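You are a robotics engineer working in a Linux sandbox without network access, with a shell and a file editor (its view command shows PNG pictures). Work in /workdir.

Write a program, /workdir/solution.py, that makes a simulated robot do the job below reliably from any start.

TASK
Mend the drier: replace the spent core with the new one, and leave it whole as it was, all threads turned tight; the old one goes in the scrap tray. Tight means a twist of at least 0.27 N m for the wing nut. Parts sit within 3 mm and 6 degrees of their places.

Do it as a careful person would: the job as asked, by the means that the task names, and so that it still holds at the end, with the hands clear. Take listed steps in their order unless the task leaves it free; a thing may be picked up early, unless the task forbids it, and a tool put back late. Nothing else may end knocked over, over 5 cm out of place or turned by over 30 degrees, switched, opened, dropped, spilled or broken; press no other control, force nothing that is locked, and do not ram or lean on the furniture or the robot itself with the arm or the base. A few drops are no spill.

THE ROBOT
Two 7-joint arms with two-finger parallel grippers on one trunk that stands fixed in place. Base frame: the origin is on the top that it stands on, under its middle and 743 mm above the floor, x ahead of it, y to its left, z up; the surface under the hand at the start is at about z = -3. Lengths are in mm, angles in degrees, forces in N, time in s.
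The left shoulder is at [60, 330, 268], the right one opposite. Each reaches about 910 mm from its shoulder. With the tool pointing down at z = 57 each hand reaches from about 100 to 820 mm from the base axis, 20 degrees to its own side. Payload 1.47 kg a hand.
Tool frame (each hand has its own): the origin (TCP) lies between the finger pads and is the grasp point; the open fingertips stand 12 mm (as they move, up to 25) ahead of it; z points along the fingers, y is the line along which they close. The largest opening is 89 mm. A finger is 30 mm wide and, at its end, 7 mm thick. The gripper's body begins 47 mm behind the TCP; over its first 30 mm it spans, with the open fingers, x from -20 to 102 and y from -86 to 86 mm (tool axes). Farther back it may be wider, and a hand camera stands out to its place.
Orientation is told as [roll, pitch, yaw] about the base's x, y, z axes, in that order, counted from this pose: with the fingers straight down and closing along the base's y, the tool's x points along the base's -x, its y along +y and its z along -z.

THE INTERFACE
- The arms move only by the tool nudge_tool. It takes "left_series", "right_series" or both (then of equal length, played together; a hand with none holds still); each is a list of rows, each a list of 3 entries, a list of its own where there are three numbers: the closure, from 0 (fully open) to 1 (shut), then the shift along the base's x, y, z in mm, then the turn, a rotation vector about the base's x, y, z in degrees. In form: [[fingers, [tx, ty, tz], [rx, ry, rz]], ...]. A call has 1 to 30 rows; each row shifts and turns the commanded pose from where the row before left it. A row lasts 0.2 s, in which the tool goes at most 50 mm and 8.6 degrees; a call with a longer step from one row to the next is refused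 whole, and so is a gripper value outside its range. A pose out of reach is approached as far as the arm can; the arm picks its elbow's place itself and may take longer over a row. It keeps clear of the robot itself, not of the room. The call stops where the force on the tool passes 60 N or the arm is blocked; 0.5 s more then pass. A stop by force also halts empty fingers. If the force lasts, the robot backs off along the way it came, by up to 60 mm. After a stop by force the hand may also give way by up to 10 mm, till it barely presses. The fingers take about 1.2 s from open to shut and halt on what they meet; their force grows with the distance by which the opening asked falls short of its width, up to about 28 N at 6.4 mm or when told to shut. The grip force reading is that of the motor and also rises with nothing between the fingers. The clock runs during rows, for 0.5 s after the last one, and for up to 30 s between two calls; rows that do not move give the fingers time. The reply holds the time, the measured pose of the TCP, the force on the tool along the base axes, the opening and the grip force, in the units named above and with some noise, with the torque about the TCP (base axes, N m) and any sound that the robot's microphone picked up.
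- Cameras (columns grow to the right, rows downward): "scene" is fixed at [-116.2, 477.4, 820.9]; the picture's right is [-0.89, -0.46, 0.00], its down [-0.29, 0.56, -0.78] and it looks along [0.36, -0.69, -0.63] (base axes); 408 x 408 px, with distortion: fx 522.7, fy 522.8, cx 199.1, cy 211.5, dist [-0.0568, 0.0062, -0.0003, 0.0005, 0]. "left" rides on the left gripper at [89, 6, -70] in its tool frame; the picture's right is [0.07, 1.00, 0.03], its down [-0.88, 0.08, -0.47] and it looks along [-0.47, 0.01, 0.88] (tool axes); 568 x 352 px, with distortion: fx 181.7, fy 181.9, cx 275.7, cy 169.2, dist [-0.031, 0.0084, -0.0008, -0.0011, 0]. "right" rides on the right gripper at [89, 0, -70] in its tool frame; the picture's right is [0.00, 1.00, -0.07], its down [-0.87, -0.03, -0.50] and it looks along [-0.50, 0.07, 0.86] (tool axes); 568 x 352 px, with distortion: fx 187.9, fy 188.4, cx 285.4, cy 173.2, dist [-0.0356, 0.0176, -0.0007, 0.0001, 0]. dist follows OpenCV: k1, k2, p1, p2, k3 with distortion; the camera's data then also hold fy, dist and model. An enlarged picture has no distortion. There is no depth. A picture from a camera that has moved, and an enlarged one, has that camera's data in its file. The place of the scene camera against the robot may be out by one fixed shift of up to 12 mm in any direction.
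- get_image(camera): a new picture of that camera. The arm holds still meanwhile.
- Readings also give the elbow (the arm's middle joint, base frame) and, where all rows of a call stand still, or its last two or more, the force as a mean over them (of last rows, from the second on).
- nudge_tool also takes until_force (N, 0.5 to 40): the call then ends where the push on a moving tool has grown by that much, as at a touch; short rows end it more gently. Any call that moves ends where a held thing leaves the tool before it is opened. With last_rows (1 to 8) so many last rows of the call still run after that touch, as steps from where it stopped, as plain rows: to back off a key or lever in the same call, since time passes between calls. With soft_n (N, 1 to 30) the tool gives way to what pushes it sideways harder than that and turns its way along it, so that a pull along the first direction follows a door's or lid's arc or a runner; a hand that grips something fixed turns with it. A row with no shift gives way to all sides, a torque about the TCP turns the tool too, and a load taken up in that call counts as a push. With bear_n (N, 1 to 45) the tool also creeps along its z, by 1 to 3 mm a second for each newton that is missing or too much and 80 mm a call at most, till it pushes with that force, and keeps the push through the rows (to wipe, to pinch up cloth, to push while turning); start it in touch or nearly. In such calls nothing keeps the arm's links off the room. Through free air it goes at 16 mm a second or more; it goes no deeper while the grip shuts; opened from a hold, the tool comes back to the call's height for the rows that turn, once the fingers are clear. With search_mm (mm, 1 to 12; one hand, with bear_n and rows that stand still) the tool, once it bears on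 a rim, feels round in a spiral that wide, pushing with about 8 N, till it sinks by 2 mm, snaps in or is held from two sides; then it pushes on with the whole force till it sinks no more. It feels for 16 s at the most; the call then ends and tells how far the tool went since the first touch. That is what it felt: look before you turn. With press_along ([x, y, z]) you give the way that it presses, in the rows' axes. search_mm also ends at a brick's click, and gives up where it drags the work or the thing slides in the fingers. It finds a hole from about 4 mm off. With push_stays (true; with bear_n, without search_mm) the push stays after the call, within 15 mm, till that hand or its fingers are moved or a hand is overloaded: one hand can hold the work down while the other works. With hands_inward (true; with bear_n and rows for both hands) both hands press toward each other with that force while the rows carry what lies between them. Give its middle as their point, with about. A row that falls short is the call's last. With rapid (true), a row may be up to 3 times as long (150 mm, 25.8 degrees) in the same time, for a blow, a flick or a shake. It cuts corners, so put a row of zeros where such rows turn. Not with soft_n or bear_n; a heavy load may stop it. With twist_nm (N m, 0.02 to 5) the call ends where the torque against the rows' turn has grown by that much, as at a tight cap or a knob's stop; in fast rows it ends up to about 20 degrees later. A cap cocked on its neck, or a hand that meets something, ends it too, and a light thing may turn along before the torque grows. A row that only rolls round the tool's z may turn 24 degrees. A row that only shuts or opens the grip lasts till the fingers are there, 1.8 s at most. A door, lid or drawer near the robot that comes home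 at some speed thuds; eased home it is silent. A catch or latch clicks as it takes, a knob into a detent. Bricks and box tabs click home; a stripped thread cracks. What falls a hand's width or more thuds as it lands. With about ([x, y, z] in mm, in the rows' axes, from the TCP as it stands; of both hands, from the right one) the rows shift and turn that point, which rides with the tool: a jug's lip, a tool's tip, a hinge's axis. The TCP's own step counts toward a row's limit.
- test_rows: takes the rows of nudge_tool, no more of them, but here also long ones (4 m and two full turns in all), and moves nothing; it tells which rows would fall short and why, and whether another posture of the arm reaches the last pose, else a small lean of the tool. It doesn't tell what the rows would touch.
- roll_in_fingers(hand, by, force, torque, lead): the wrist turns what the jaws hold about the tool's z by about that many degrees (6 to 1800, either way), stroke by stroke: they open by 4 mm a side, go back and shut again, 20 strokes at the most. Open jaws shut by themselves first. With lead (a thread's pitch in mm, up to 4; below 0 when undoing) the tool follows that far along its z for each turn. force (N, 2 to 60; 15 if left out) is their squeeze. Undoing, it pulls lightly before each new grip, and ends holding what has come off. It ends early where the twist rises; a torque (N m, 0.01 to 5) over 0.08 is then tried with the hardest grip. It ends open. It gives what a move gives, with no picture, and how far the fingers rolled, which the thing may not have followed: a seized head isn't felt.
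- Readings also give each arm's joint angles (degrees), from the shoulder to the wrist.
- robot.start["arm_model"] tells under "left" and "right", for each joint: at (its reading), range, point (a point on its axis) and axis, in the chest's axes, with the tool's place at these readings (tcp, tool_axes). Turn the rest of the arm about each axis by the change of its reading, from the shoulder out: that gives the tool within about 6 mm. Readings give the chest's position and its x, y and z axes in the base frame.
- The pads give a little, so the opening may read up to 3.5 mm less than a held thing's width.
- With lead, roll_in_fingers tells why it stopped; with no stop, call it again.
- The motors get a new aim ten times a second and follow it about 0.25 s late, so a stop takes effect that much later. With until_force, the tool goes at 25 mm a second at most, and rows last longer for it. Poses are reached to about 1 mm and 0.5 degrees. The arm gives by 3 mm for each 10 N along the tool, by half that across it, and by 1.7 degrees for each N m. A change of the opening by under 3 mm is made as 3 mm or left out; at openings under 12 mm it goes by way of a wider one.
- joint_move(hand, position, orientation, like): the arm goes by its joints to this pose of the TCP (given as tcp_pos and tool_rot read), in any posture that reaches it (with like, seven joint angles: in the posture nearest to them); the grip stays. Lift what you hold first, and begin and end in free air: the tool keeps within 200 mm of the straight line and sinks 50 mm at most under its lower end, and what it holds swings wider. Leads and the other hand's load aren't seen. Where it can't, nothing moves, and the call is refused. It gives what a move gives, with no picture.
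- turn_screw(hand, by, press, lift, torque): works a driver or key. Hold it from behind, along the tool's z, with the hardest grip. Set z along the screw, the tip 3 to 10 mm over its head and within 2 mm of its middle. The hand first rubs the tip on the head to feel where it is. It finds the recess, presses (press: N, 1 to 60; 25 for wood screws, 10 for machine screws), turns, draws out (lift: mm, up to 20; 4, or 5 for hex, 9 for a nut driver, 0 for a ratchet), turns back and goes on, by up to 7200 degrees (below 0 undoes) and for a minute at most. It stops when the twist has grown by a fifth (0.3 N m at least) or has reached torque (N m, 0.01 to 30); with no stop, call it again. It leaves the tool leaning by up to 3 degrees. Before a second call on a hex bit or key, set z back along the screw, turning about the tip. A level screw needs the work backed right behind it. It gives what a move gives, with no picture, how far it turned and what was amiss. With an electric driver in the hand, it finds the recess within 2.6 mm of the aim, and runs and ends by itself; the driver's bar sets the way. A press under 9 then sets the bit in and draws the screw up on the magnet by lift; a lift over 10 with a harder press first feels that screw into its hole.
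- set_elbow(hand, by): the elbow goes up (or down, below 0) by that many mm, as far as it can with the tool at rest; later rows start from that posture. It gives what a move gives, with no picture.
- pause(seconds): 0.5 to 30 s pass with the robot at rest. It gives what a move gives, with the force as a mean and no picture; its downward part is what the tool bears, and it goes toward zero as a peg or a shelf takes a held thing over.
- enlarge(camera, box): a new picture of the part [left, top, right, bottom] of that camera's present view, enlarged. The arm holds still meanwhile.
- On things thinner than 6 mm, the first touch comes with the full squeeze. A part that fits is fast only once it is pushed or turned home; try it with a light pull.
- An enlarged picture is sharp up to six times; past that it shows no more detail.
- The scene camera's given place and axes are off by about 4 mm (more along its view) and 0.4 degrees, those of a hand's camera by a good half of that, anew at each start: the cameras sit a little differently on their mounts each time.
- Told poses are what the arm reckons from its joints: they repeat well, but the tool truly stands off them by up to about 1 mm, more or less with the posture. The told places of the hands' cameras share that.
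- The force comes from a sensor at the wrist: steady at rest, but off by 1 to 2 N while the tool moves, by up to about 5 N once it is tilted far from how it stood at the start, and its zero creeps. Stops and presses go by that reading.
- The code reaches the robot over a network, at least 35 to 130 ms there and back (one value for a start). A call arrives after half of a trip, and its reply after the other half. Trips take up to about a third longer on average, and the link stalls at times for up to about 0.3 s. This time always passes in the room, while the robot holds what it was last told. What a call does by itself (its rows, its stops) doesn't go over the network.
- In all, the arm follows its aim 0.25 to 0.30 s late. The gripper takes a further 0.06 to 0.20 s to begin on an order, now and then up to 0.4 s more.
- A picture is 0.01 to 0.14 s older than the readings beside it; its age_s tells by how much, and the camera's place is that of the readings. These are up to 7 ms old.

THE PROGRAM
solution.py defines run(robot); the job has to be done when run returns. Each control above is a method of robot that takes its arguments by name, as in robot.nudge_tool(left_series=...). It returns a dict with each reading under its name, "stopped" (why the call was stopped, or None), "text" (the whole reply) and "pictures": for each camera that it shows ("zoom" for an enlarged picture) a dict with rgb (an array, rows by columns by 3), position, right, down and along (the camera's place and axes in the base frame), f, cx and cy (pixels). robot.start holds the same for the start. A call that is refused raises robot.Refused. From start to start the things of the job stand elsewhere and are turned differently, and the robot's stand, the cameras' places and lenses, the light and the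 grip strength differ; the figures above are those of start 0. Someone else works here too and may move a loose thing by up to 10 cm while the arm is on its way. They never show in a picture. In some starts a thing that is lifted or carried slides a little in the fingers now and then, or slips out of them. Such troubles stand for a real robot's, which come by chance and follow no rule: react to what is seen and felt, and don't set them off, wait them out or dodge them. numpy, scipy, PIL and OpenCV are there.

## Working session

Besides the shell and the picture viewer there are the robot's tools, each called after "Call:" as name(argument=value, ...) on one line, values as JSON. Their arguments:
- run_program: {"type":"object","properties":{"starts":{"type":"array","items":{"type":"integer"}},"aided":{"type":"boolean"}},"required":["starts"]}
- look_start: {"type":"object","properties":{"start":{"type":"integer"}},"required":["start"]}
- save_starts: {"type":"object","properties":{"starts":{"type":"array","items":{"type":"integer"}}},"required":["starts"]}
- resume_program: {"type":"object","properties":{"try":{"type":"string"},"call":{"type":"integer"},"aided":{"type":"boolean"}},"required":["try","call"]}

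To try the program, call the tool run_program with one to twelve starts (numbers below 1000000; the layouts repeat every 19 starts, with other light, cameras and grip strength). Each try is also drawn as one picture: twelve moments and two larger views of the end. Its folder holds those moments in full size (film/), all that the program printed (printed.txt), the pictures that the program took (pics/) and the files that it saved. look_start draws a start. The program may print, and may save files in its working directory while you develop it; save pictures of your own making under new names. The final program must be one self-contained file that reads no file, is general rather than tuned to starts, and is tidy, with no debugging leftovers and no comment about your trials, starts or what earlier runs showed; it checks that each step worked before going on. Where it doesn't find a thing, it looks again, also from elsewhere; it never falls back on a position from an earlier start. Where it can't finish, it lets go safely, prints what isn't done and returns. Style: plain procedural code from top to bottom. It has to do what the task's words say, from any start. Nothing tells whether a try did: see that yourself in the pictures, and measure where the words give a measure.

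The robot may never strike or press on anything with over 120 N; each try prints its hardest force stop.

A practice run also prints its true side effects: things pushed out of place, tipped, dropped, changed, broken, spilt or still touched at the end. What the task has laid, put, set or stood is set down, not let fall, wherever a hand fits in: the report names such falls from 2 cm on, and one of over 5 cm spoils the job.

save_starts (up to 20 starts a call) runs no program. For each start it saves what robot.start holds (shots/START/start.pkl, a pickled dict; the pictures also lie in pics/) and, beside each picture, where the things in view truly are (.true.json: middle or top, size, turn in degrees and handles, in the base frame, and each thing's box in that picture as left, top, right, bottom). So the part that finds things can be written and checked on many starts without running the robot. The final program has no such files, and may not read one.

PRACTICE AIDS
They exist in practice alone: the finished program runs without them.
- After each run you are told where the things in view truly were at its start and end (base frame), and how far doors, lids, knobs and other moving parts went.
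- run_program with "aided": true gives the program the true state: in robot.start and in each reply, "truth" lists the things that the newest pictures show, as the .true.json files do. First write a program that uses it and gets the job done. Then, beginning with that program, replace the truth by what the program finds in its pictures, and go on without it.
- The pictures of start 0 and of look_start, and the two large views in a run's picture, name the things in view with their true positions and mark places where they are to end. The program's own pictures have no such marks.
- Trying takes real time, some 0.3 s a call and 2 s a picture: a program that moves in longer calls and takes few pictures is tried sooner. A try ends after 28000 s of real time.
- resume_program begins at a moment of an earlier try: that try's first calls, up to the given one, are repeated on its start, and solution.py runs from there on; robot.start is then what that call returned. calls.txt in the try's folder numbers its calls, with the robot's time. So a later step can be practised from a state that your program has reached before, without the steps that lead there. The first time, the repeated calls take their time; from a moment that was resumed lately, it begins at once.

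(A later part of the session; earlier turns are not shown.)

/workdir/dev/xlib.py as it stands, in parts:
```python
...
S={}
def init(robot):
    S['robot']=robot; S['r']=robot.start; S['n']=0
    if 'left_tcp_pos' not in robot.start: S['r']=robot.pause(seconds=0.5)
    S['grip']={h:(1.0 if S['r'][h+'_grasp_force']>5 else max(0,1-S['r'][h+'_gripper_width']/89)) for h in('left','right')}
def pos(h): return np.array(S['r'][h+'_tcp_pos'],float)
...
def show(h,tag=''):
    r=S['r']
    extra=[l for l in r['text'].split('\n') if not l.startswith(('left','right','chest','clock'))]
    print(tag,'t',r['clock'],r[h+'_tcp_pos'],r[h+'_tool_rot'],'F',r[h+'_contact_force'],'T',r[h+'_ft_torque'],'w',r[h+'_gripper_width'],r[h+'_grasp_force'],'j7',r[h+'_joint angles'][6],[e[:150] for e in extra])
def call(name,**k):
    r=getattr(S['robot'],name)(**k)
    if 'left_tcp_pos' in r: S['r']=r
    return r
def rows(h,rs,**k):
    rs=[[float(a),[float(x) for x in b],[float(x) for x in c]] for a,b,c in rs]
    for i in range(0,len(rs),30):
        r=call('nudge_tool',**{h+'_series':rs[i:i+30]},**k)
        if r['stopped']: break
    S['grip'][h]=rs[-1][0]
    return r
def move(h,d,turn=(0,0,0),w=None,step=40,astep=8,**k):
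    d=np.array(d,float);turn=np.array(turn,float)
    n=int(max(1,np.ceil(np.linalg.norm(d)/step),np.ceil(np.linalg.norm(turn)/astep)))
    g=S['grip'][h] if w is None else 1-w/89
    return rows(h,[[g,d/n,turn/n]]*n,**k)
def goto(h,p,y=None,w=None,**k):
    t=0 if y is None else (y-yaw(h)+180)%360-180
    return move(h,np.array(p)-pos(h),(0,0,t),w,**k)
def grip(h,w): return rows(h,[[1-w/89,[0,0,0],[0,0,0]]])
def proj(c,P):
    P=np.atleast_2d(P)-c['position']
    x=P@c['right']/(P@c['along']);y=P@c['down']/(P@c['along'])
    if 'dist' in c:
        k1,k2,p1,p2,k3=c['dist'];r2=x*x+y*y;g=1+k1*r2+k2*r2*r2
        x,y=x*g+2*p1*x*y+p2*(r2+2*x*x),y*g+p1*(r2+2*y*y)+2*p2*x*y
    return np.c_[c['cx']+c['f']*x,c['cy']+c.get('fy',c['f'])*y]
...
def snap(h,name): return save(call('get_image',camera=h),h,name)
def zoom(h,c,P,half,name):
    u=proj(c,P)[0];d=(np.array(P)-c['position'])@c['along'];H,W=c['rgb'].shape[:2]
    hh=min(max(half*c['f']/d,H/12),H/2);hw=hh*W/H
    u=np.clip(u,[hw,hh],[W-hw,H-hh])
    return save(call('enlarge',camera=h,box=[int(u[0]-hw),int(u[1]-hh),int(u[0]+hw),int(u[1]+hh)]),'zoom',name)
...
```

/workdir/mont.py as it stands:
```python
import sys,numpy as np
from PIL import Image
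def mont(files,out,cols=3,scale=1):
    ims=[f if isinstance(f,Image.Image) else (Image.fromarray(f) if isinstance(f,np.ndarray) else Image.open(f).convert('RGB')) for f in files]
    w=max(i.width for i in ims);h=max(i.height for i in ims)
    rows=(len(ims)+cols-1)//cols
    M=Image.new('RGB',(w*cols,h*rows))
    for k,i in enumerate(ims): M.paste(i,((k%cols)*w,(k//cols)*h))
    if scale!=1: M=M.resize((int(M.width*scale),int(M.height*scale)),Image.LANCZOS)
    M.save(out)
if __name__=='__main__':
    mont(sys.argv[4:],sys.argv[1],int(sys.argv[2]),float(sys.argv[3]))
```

Call:
run_program(starts=[10,1004,11,3], aided=true)

```text
start 10: the program ran to its end; ended at 25 s after 30 calls; force stops 0; side effects: none; picture: runs/010_start10/film.png
truly, at the start (base frame, mm): new core middle [46.0, -218.0, 39.0], turned -98.0 degrees; drier shell middle [152.0, -111.0, 110.0], turned -97.0 degrees; wing nut middle [159.0, -52.0, 166.0], turned -97.0 degrees; wing nut middle [144.0, -171.0, 168.0], turned 113.0 degrees; scrap tray top [138.0, 148.0, 1.0], turned -66.0 degrees; leaflet middle [380.0, -367.0, 124.0], turned -117.0 degrees; scrap tray middle [138.0, 148.0, 15.0], turned -66.0 degrees
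truly, at the end (base frame, mm): new core middle [46.0, -218.0, 39.0], turned -98.0 degrees; drier shell middle [152.0, -111.0, 110.0], turned -97.0 degrees; wing nut middle [159.0, -52.0, 166.0], turned -97.0 degrees; wing nut middle [144.0, -171.0, 168.0], turned 113.0 degrees; scrap tray top [138.0, 148.0, 1.0], turned -66.0 degrees; scrap tray middle [138.0, 148.0, 15.0], turned -66.0 degrees; leaflet middle [380.0, -367.0, 124.0], turned -117.0 degrees
[91.5, -39.6, -94.9, 58.4, -42.9, 111.3, -158.1] 7.9
left hand would fall short: row 26, 27, 28 (row 26: the arm would meet the robot's body; short by 0.0 mm and 12.0 degrees; another posture of the arm reaches the last pose) ['stopped', 'text', 'left hand would fall short', 'truth', 'pictures']
left hand would fall short: row 12, 13, 14, 15, 16, 17, 18, 19, 20, 21 (row 12: the arm would meet the other arm; short by 0.0 mm and 12.0 degrees; another posture of the arm reaches the last pose) ['stopped', 'text', 'left hand would fall short', 'truth', 'pictures']
left hand would fall short: row 2, 3, 4, 5, 6, 7, 8, 9, 10, 11, 12, 13, 14, 15, 16, 17, 18, 19, 20, 21, 22, 23, 24, 25, 26, 27 (row 2: the arm would meet the other arm; short by 181.0 mm and 0.0 degrees; no clear posture reaches the last pose from here; it does with the tool turned by [-14.0, -5.0, 0.0] degrees about the base axes)

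start 1004: the program ran to its end; ended at 18 s after 30 calls; force stops 0; side effects: none; picture: runs/010_start1004/film.png
truly, at the start (base frame, mm): new core middle [259.0, -305.0, 35.0], turned -72.0 degrees; drier shell middle [275.0, -93.0, 108.0], turned -91.0 degrees; wing nut middle [277.0, -31.0, 168.0], turned -133.0 degrees; wing nut middle [274.0, -154.0, 165.0], turned -91.0 degrees; scrap tray top [334.0, 187.0, -3.0], turned -95.0 degrees; scrap tray middle [334.0, 187.0, 11.0], turned -95.0 degrees; leaflet middle [533.0, -299.0, 130.0], turned -97.0 degrees
truly, at the end (base frame, mm): new core middle [259.0, -305.0, 35.0], turned -72.0 degrees; drier shell middle [275.0, -93.0, 108.0], turned -91.0 degrees; wing nut middle [277.0, -31.0, 168.0], turned -133.0 degrees; wing nut middle [274.0, -154.0, 165.0], turned -91.0 degrees; scrap tray top [334.0, 187.0, -3.0], turned -95.0 degrees; leaflet middle [533.0, -299.0, 130.0], turned -97.0 degrees; scrap tray middle [334.0, 187.0, 11.0], turned -95.0 degrees
[91.4, -39.3, -95.3, 58.3, -42.3, 111.0, -158.6] 3.2
left hand would fall short: row 27, 28 (row 27: the arm would meet the robot's body; short by 0.0 mm and 21.0 degrees; another posture of the arm reaches the last pose) ['stopped', 'text', 'left hand would fall short', 'truth', 'pictures']
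left hand would fall short: row 26, 27, 28 (row 26: the arm would meet the robot's body; short by 0.0 mm and 15.0 degrees; another posture of the arm reaches the last pose) ['stopped', 'text', 'left hand would fall short', 'truth', 'pictures']
left hand would fall short: row 24, 25, 26, 27 (row 24: the arm would meet the robot's body; short by 0.0 mm and 12.0 degrees; another posture of the arm reaches the last pose)

start 11: the program ran to its end; ended at 20 s after 30 calls; force stops 0; side effects: none; picture: runs/010_start11/film.png
truly, at the start (base frame, mm): new core middle [96.0, -220.0, 30.0], turned -114.0 degrees; drier shell middle [245.0, -95.0, 95.0], turned -93.0 degrees; wing nut middle [249.0, -40.0, 146.0], turned -93.0 degrees; wing nut middle [242.0, -150.0, 148.0], turned -27.0 degrees; scrap tray top [304.0, 161.0, -4.0], turned -90.0 degrees; scrap tray middle [304.0, 161.0, 10.0], turned -90.0 degrees; leaflet middle [457.0, -477.0, 125.0], turned -93.0 degrees
truly, at the end (base frame, mm): new core middle [96.0, -220.0, 30.0], turned -114.0 degrees; drier shell middle [245.0, -95.0, 95.0], turned -93.0 degrees; wing nut middle [249.0, -40.0, 146.0], turned -93.0 degrees; wing nut middle [242.0, -150.0, 148.0], turned -27.0 degrees; scrap tray top [304.0, 161.0, -4.0], turned -90.0 degrees; scrap tray middle [304.0, 161.0, 10.0], turned -90.0 degrees; leaflet middle [457.0, -477.0, 125.0], turned -93.0 degrees
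[91.3, -39.1, -95.6, 58.5, -41.9, 110.9, -158.5] 3.3
left hand would fall short: row 26, 27, 28 (row 26: the arm would meet the robot's body; short by 0.0 mm and 5.0 degrees; another posture of the arm reaches the last pose) ['stopped', 'text', 'left hand would fall short', 'truth', 'pictures']
left hand would fall short: row 26, 27, 28 (row 26: the arm would meet the robot's body; short by 0.0 mm and 19.0 degrees; another posture of the arm reaches the last pose) ['stopped', 'text', 'left hand would fall short', 'truth', 'pictures']
left hand would fall short: row 2, 3, 4, 5, 6, 7, 8, 9, 10, 11, 12, 13, 14, 15, 16, 17, 18, 19, 20, 21, 22, 23, 24, 25, 26, 27 (row 2: the arm would meet the other arm; short by 199.0 mm and 0.0 degrees; no clear posture reaches the last pose from here; it does with the tool turned by [-14.0, -5.0, 0.0] degrees about the base axes)

start 3: the program ran to its end; ended at 18 s after 30 calls; force stops 0; side effects: none; picture: runs/010_start3/film.png
truly, at the start (base frame, mm): new core middle [333.0, -217.0, 39.0], turned -5.0 degrees; drier shell middle [347.0, -80.0, 110.0], turned -83.0 degrees; wing nut middle [340.0, -21.0, 167.0], turned -65.0 degrees; wing nut middle [354.0, -140.0, 166.0], turned -83.0 degrees; scrap tray top [431.0, 183.0, 2.0], turned -74.0 degrees; scrap tray middle [431.0, 183.0, 15.0], turned -74.0 degrees
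truly, at the end (base frame, mm): new core middle [333.0, -217.0, 39.0], turned -5.0 degrees; drier shell middle [347.0, -80.0, 110.0], turned -83.0 degrees; wing nut middle [340.0, -21.0, 167.0], turned -65.0 degrees; wing nut middle [354.0, -140.0, 166.0], turned -83.0 degrees; scrap tray top [431.0, 183.0, 2.0], turned -74.0 degrees; scrap tray middle [431.0, 183.0, 15.0], turned -74.0 degrees
[90.5, -39.1, -94.9, 59.4, -42.0, 110.4, -158.4] 2.9
left hand would fall short: row 25, 26, 27, 28 (row 25: joint 7 at its end (1 is at the shoulder); short by 0.0 mm and 18.0 degrees; another posture of the arm reaches the last pose) ['stopped', 'text', 'left hand would fall short', 'truth', 'pictures']
left hand would fall short: row 26, 27, 28 (row 26: the arm would meet the robot's body; short by 0.0 mm and 6.0 degrees; another posture of the arm reaches the last pose) ['stopped', 'text', 'left hand would fall short', 'truth', 'pictures']
left hand would fall short: row 25, 26, 27 (row 25: the arm would meet the robot's body; short by 0.0 mm and 16.0 degrees; another posture of the arm reaches the last pose)
```

```bash
cd /workdir/runs/; ls; cat 009_start10/printed.txt | cut -c1-400; python3 ../mont.py /tmp/m.png 4 0.8 009_start10/sv?.png 009_start10/f?.png 0*_start1004/sv?.png  0*_start1004/z?.png 009_start10/scene.png 0*_start1004/scene.png 0*_start11/scene.png 0*_start3/scene.png
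```

```text
002_start5
003_start0
004_start0
005_start0
006_start0
007_start0
008_start0
010_start10
010_start1004
010_start11
010_start3cat: 009_start10/printed.txt: No such file or directory
Traceback (most recent call last):
  File "/workdir/runs/../mont.py", line 12, in <module>
    mont(sys.argv[4:],sys.argv[1],int(sys.argv[2]),float(sys.argv[3]))
    ~~~~^^^^^^^^^^^^^^^^^^^^^^^^^^^^^^^^^^^^^^^^^^^^^^^^^^^^^^^^^^^^^^
  File "/workdir/runs/../mont.py", line 4, in mont
    ims=[f if isinstance(f,Image.Image) else (Image.fromarray(f) if isinstance(f,np.ndarray) else Image.open(f).convert('RGB')) for f in files]
                                                                                                  ~~~~~~~~~~^^^
FileNotFoundError: [Errno 2] No such file or directory: '009_start10/sv?.png'
```

View /tmp/m.png

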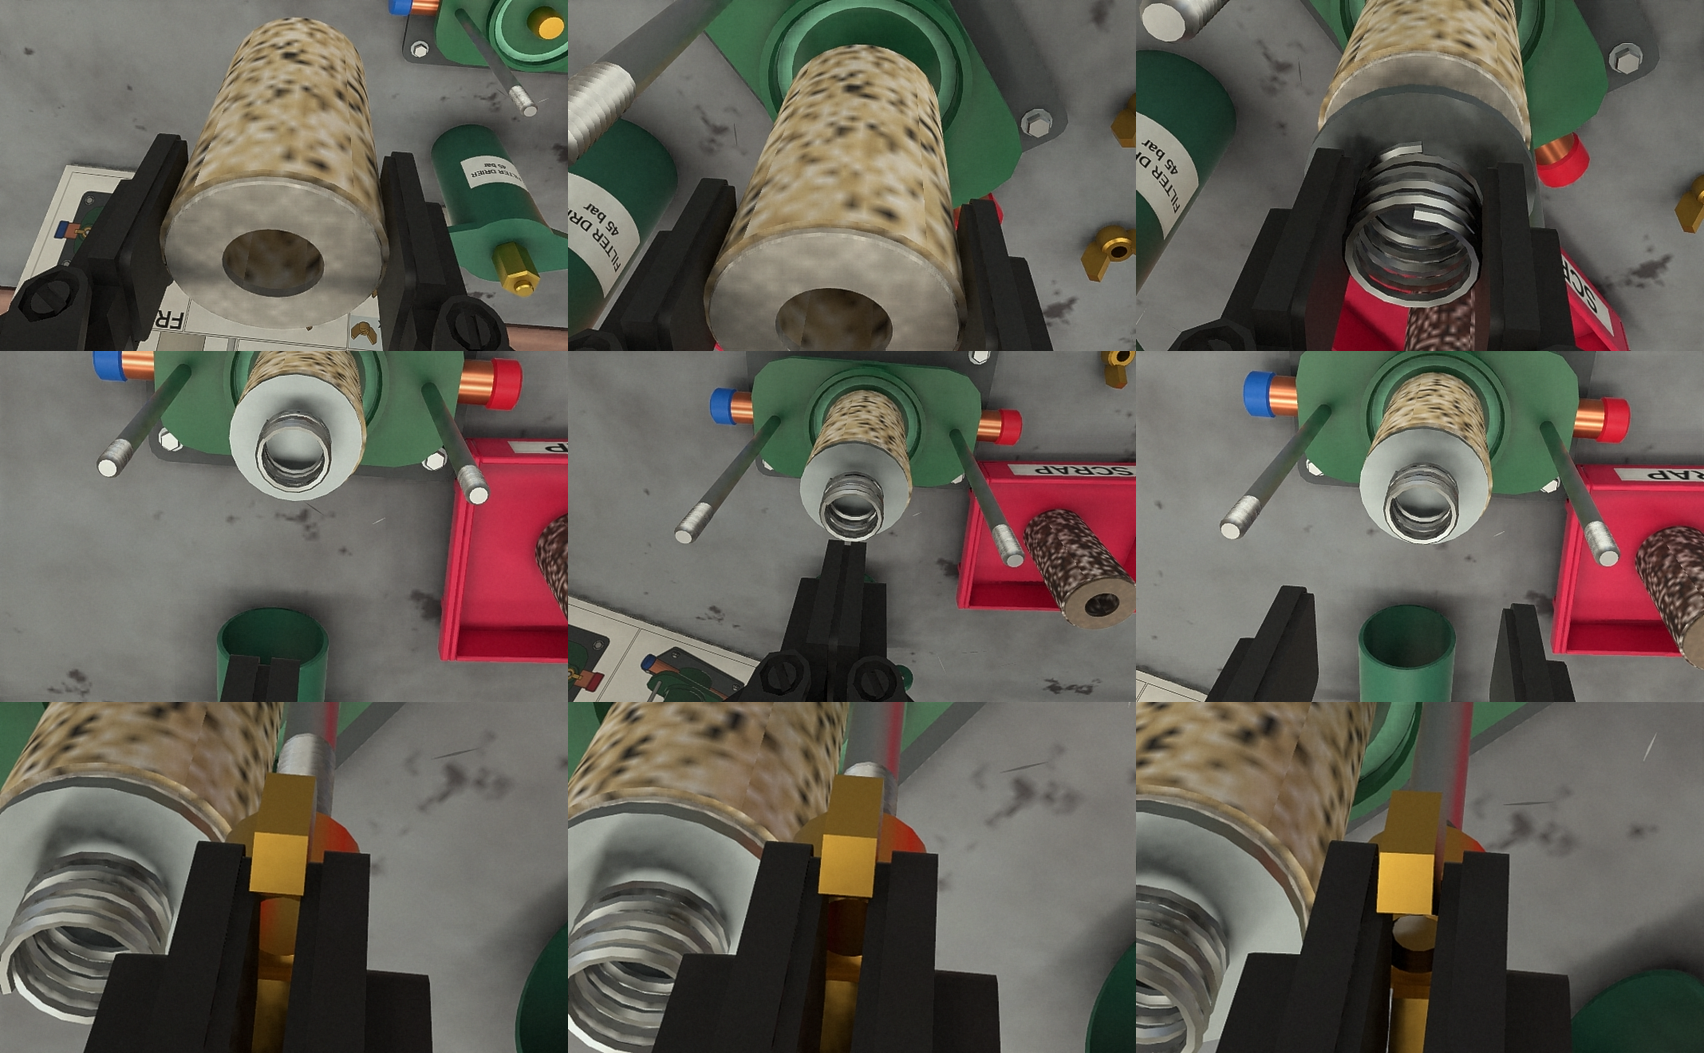

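```bash
cd /workdir/runs/; python3 ../mont.py /tmp/m.png 4 0.75 010_start10/sv?.png 010_start10/f?.png 010_start1004/sv?.png  010_start1004/z?.png 010_start10/scene.png 010_start1004/scene.png 010_start11/scene.png 010_start3/scene.png
```

```text
(no output)
```

View /tmp/m.png

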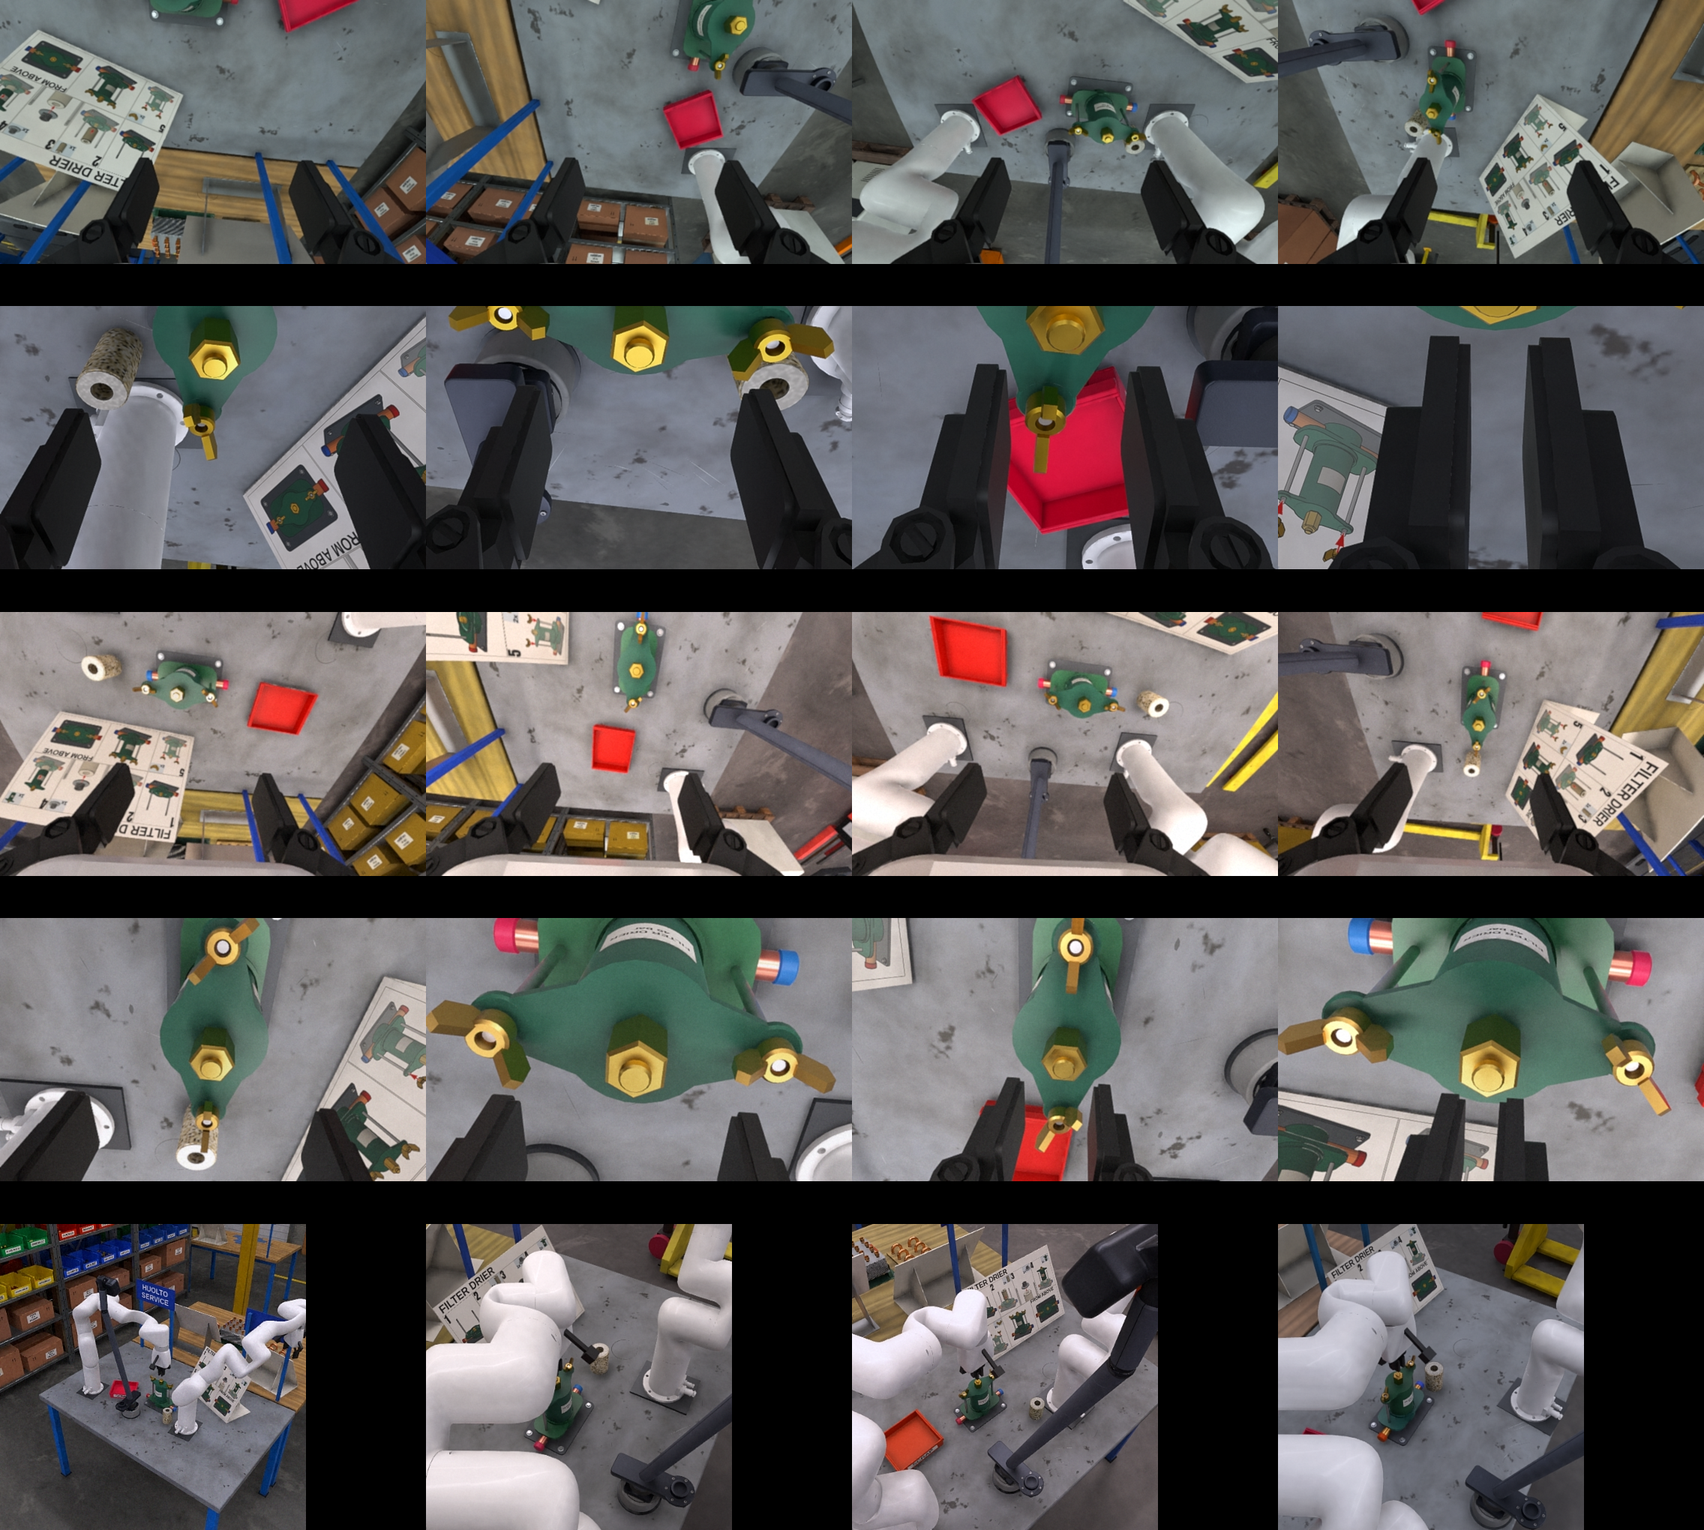

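```bash
cd /workdir; cat >> dev/xlib.py <<'E'
def spin(h,by,w=None):
    n=int(np.ceil(abs(by)/23)); g=S['grip'][h] if w is None else 1-w/89
    rows(h,[[g,[0,0,0],[0,0,by/n]]]*n)
E
cat > dev/e8.py <<'E'
def run(robot):
    init(robot); h='left'
    call('joint_move',hand='right',position=[400,-250,520],orientation=[0,-60,90]); show('right')
    goto(h,[400,120,400],0)
    p=snap('right','w')
    for k,(y,w) in enumerate([(0,89),(90,89),(0,52),(0,10),(90,10),(-45,10)]):
        if y: spin(h,y)
        grip(h,w)
        zoom('right',p,pos(h)+[0,0,110],150,'a%d'%k); zoom('right',p,pos(h)+[0,0,35],60,'b%d'%k)
    spin(h,-45); goto(h,[400,-150,450]); 
    for k,(y,w) in enumerate([(0,30),(0,60),(45,30),(45,30)]):
        if y: spin(h,y)
        grip(h,w)
        zoom('right',p,pos(h)+[0,0,3],30,'c%d'%k)
    # tracking
    goto(h,[300,50,300],90)
    for d in ([0,0,0],[.5,0,0],[.5,0,0],[.5,0,0],[0,.5,0],[0,.5,0],[0,-.5,0],[0,0,.5],[0,0,.5],[0,0,.5],[0,0,-.5],[0,0,-.5],[0,0,0],[0,0,0]):
        move(h,d); show(h,str(d))
    r=robot.test_rows(left_series=[[0.5,[0,0,0],[0,0,20]],[0.5,[0,0,-400],[0,0,0]]]); print(r['text'], {k:v for k,v in r.items() if k!='truth'})
    r=robot.test_rows(left_series=[[0.5,[0,0,0],[0,0,20]]]); print(r['text'], {k:v for k,v in r.items() if k!='truth'})
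    for d in ([0,0,1],[0,0,3],[1,0,0],[0,0,10],[20,0,0]):
        try: rows(h,[[0.5,d,[0,0,20]]]); print('ok',d)
        except robot.Refused as e: print(d,e)
E
cat dev/xlib.py dev/e8.py > solution.py
```

```text
(no output)
```

Call:
run_program(starts=[13], aided=true)

```text
start 13: the program ran to its end; ended at 45 s after 58 calls; force stops 0; side effects: none; picture: runs/011_start13/film.png
truly, at the start (base frame, mm): new core middle [147.0, -220.0, 32.0], turned -79.0 degrees; drier shell middle [282.0, -25.0, 100.0], turned -94.0 degrees; wing nut middle [285.0, 32.0, 154.0], turned -94.0 degrees; wing nut middle [278.0, -83.0, 154.0], turned -94.0 degrees; scrap tray top [444.0, 176.0, -3.0], turned -100.0 degrees
truly, at the end (base frame, mm): new core middle [147.0, -220.0, 32.0], turned -79.0 degrees; drier shell middle [282.0, -25.0, 100.0], turned -94.0 degrees; wing nut middle [285.0, 32.0, 154.0], turned -94.0 degrees; wing nut middle [278.0, -83.0, 154.0], turned -94.0 degrees; scrap tray top [444.0, 176.0, -3.0], turned -100.0 degrees; scrap tray middle [444.0, 176.0, 9.0], turned -100.0 degrees
 t 5.0 [400.2, -249.8, 520.0] [-0.2, -60.1, 90.0] F [-0.6, -1.3, -0.2] T [0.16, -0.07, -0.12] w 88.7 0.0 j7 79.0 []
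[0, 0, 0] t 32.8 [300.5, 49.6, 300.5] [-0.1, 0.0, 90.1] F [0.0, 0.1, 0.3] T [-0.02, -0.01, 0.01] w 30.4 0.1 j7 -36.3 []
[0.5, 0, 0] t 33.5 [301.3, 49.6, 300.0] [-0.1, 0.0, 90.1] F [-0.1, 0.3, 0.2] T [-0.05, -0.02, 0.0] w 30.4 0.1 j7 -36.4 []
[0.5, 0, 0] t 34.3 [301.3, 49.6, 300.1] [-0.1, 0.1, 90.1] F [-0.1, 0.1, 0.4] T [-0.03, -0.01, 0.01] w 30.4 0.0 j7 -36.4 []
[0.5, 0, 0] t 35.1 [301.3, 49.6, 300.1] [-0.1, 0.0, 90.1] F [-0.1, 0.2, 0.3] T [-0.04, -0.02, 0.0] w 30.4 0.1 j7 -36.4 []
[0, 0.5, 0] t 35.9 [302.7, 49.8, 300.0] [-0.1, 0.0, 90.1] F [-0.1, 0.0, 0.4] T [0.01, -0.02, 0.01] w 30.4 0.1 j7 -36.5 []
[0, 0.5, 0] t 36.6 [302.6, 49.8, 300.0] [-0.1, 0.0, 90.1] F [-0.2, 0.1, 0.5] T [-0.02, -0.05, 0.01] w 30.4 0.0 j7 -36.5 []
[0, -0.5, 0] t 37.4 [302.6, 49.8, 300.0] [-0.1, 0.0, 90.1] F [-0.2, 0.0, 0.5] T [-0.01, -0.03, 0.01] w 30.4 0.2 j7 -36.5 []
[0, 0, 0.5] t 38.2 [302.6, 49.8, 300.0] [-0.1, 0.0, 90.1] F [-0.1, 0.1, 0.3] T [-0.01, -0.03, 0.0] w 30.4 0.0 j7 -36.5 []
[0, 0, 0.5] t 38.9 [302.4, 49.8, 301.2] [-0.1, 0.1, 90.1] F [-0.1, 0.2, 0.4] T [-0.04, -0.02, 0.01] w 30.4 0.1 j7 -36.5 []
[0, 0, 0.5] t 39.7 [302.4, 49.8, 301.2] [-0.1, 0.0, 90.1] F [-0.1, 0.3, 0.3] T [-0.04, -0.03, 0.0] w 30.4 0.1 j7 -36.5 []
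[0, 0, -0.5] t 40.5 [302.4, 49.9, 301.2] [-0.1, 0.0, 90.1] F [-0.2, 0.2, 0.2] T [-0.02, -0.04, 0.0] w 30.4 0.1 j7 -36.5 []
[0, 0, -0.5] t 41.3 [302.4, 49.9, 301.2] [-0.1, 0.0, 90.1] F [-0.1, 0.2, 0.2] T [-0.03, -0.02, 0.01] w 30.4 0.1 j7 -36.5 []
[0, 0, 0] t 42.0 [302.4, 49.9, 301.2] [-0.1, 0.0, 90.1] F [-0.1, 0.3, 0.2] T [-0.05, -0.03, 0.0] w 30.4 0.0 j7 -36.5 []
[0, 0, 0] t 42.8 [302.4, 49.9, 301.2] [-0.1, 0.0, 90.1] F [-0.2, 0.2, 0.2] T [-0.03, -0.04, 0.0] w 30.4 0.1 j7 -36.5 []
every row is in reach {'stopped': None, 'text': 'every row is in reach', 'every row is in reach': '', 'pictures': {}}
every row is in reach {'stopped': None, 'text': 'every row is in reach', 'every row is in reach': '', 'pictures': {}}
ok [0, 0, 1]
[0, 0, 3] row 1 steps farther than a row can; nothing moved
ok [1, 0, 0]
[0, 0, 10] row 1 steps farther than a row can; nothing moved
[20, 0, 0] row 1 steps farther than a row can; nothing moved
```

```bash
cd /workdir; d=$(ls -d runs/*_start13|tail -1); echo $d; head -16 $d/printed.txt | cut -c1-70; cat > /tmp/g.py <<E
import sys,pickle; sys.path[:0]=['dev','.']
from xlib import *
from mont import mont
out=[]
for n in ['a0','a1','b1','b2','b3','b0','c0','c2','c3']:
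    p=pickle.load(open('$d/%s.pkl'%n,'rb')); S['r']=p['state']; im=np.ascontiguousarray((255*(p['rgb']/255.)**0.6).astype(np.uint8))
    t=pos('left'); st=50 if n[0]=='a' else (20 if n[0]=='b' else 10)
    for a in range(-200,201,st):
        for b in range(-100,301,st):
            u=proj(p,t+[a,0,b])[0]; cv2.circle(im,tuple(np.round(u).astype(int)),2 if a==0 or b==0 else 1,(255,0,0) if a==0 or b==0 else (0,255,0),-1)
    out.append(im[::-1,::-1].copy())
mont(out,'/tmp/m.png',3)
E
python3 /tmp/g.py
```

```text
runs/011_start13
 t 5.0 [400.2, -249.8, 520.0] [-0.2, -60.1, 90.0] F [-0.6, -1.3, -0.2]
[0, 0, 0] t 32.8 [300.5, 49.6, 300.5] [-0.1, 0.0, 90.1] F [0.0, 0.1, 0
[0.5, 0, 0] t 33.5 [301.3, 49.6, 300.0] [-0.1, 0.0, 90.1] F [-0.1, 0.3
[0.5, 0, 0] t 34.3 [301.3, 49.6, 300.1] [-0.1, 0.1, 90.1] F [-0.1, 0.1
[0.5, 0, 0] t 35.1 [301.3, 49.6, 300.1] [-0.1, 0.0, 90.1] F [-0.1, 0.2
[0, 0.5, 0] t 35.9 [302.7, 49.8, 300.0] [-0.1, 0.0, 90.1] F [-0.1, 0.0
[0, 0.5, 0] t 36.6 [302.6, 49.8, 300.0] [-0.1, 0.0, 90.1] F [-0.2, 0.1
[0, -0.5, 0] t 37.4 [302.6, 49.8, 300.0] [-0.1, 0.0, 90.1] F [-0.2, 0.
[0, 0, 0.5] t 38.2 [302.6, 49.8, 300.0] [-0.1, 0.0, 90.1] F [-0.1, 0.1
[0, 0, 0.5] t 38.9 [302.4, 49.8, 301.2] [-0.1, 0.1, 90.1] F [-0.1, 0.2
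[0, 0, 0.5] t 39.7 [302.4, 49.8, 301.2] [-0.1, 0.0, 90.1] F [-0.1, 0.3
[0, 0, -0.5] t 40.5 [302.4, 49.9, 301.2] [-0.1, 0.0, 90.1] F [-0.2, 0.
[0, 0, -0.5] t 41.3 [302.4, 49.9, 301.2] [-0.1, 0.0, 90.1] F [-0.1, 0.
[0, 0, 0] t 42.0 [302.4, 49.9, 301.2] [-0.1, 0.0, 90.1] F [-0.1, 0.3, 
[0, 0, 0] t 42.8 [302.4, 49.9, 301.2] [-0.1, 0.0, 90.1] F [-0.2, 0.2, 
every row is in reach {'stopped': None, 'text': 'every row is in reach
```

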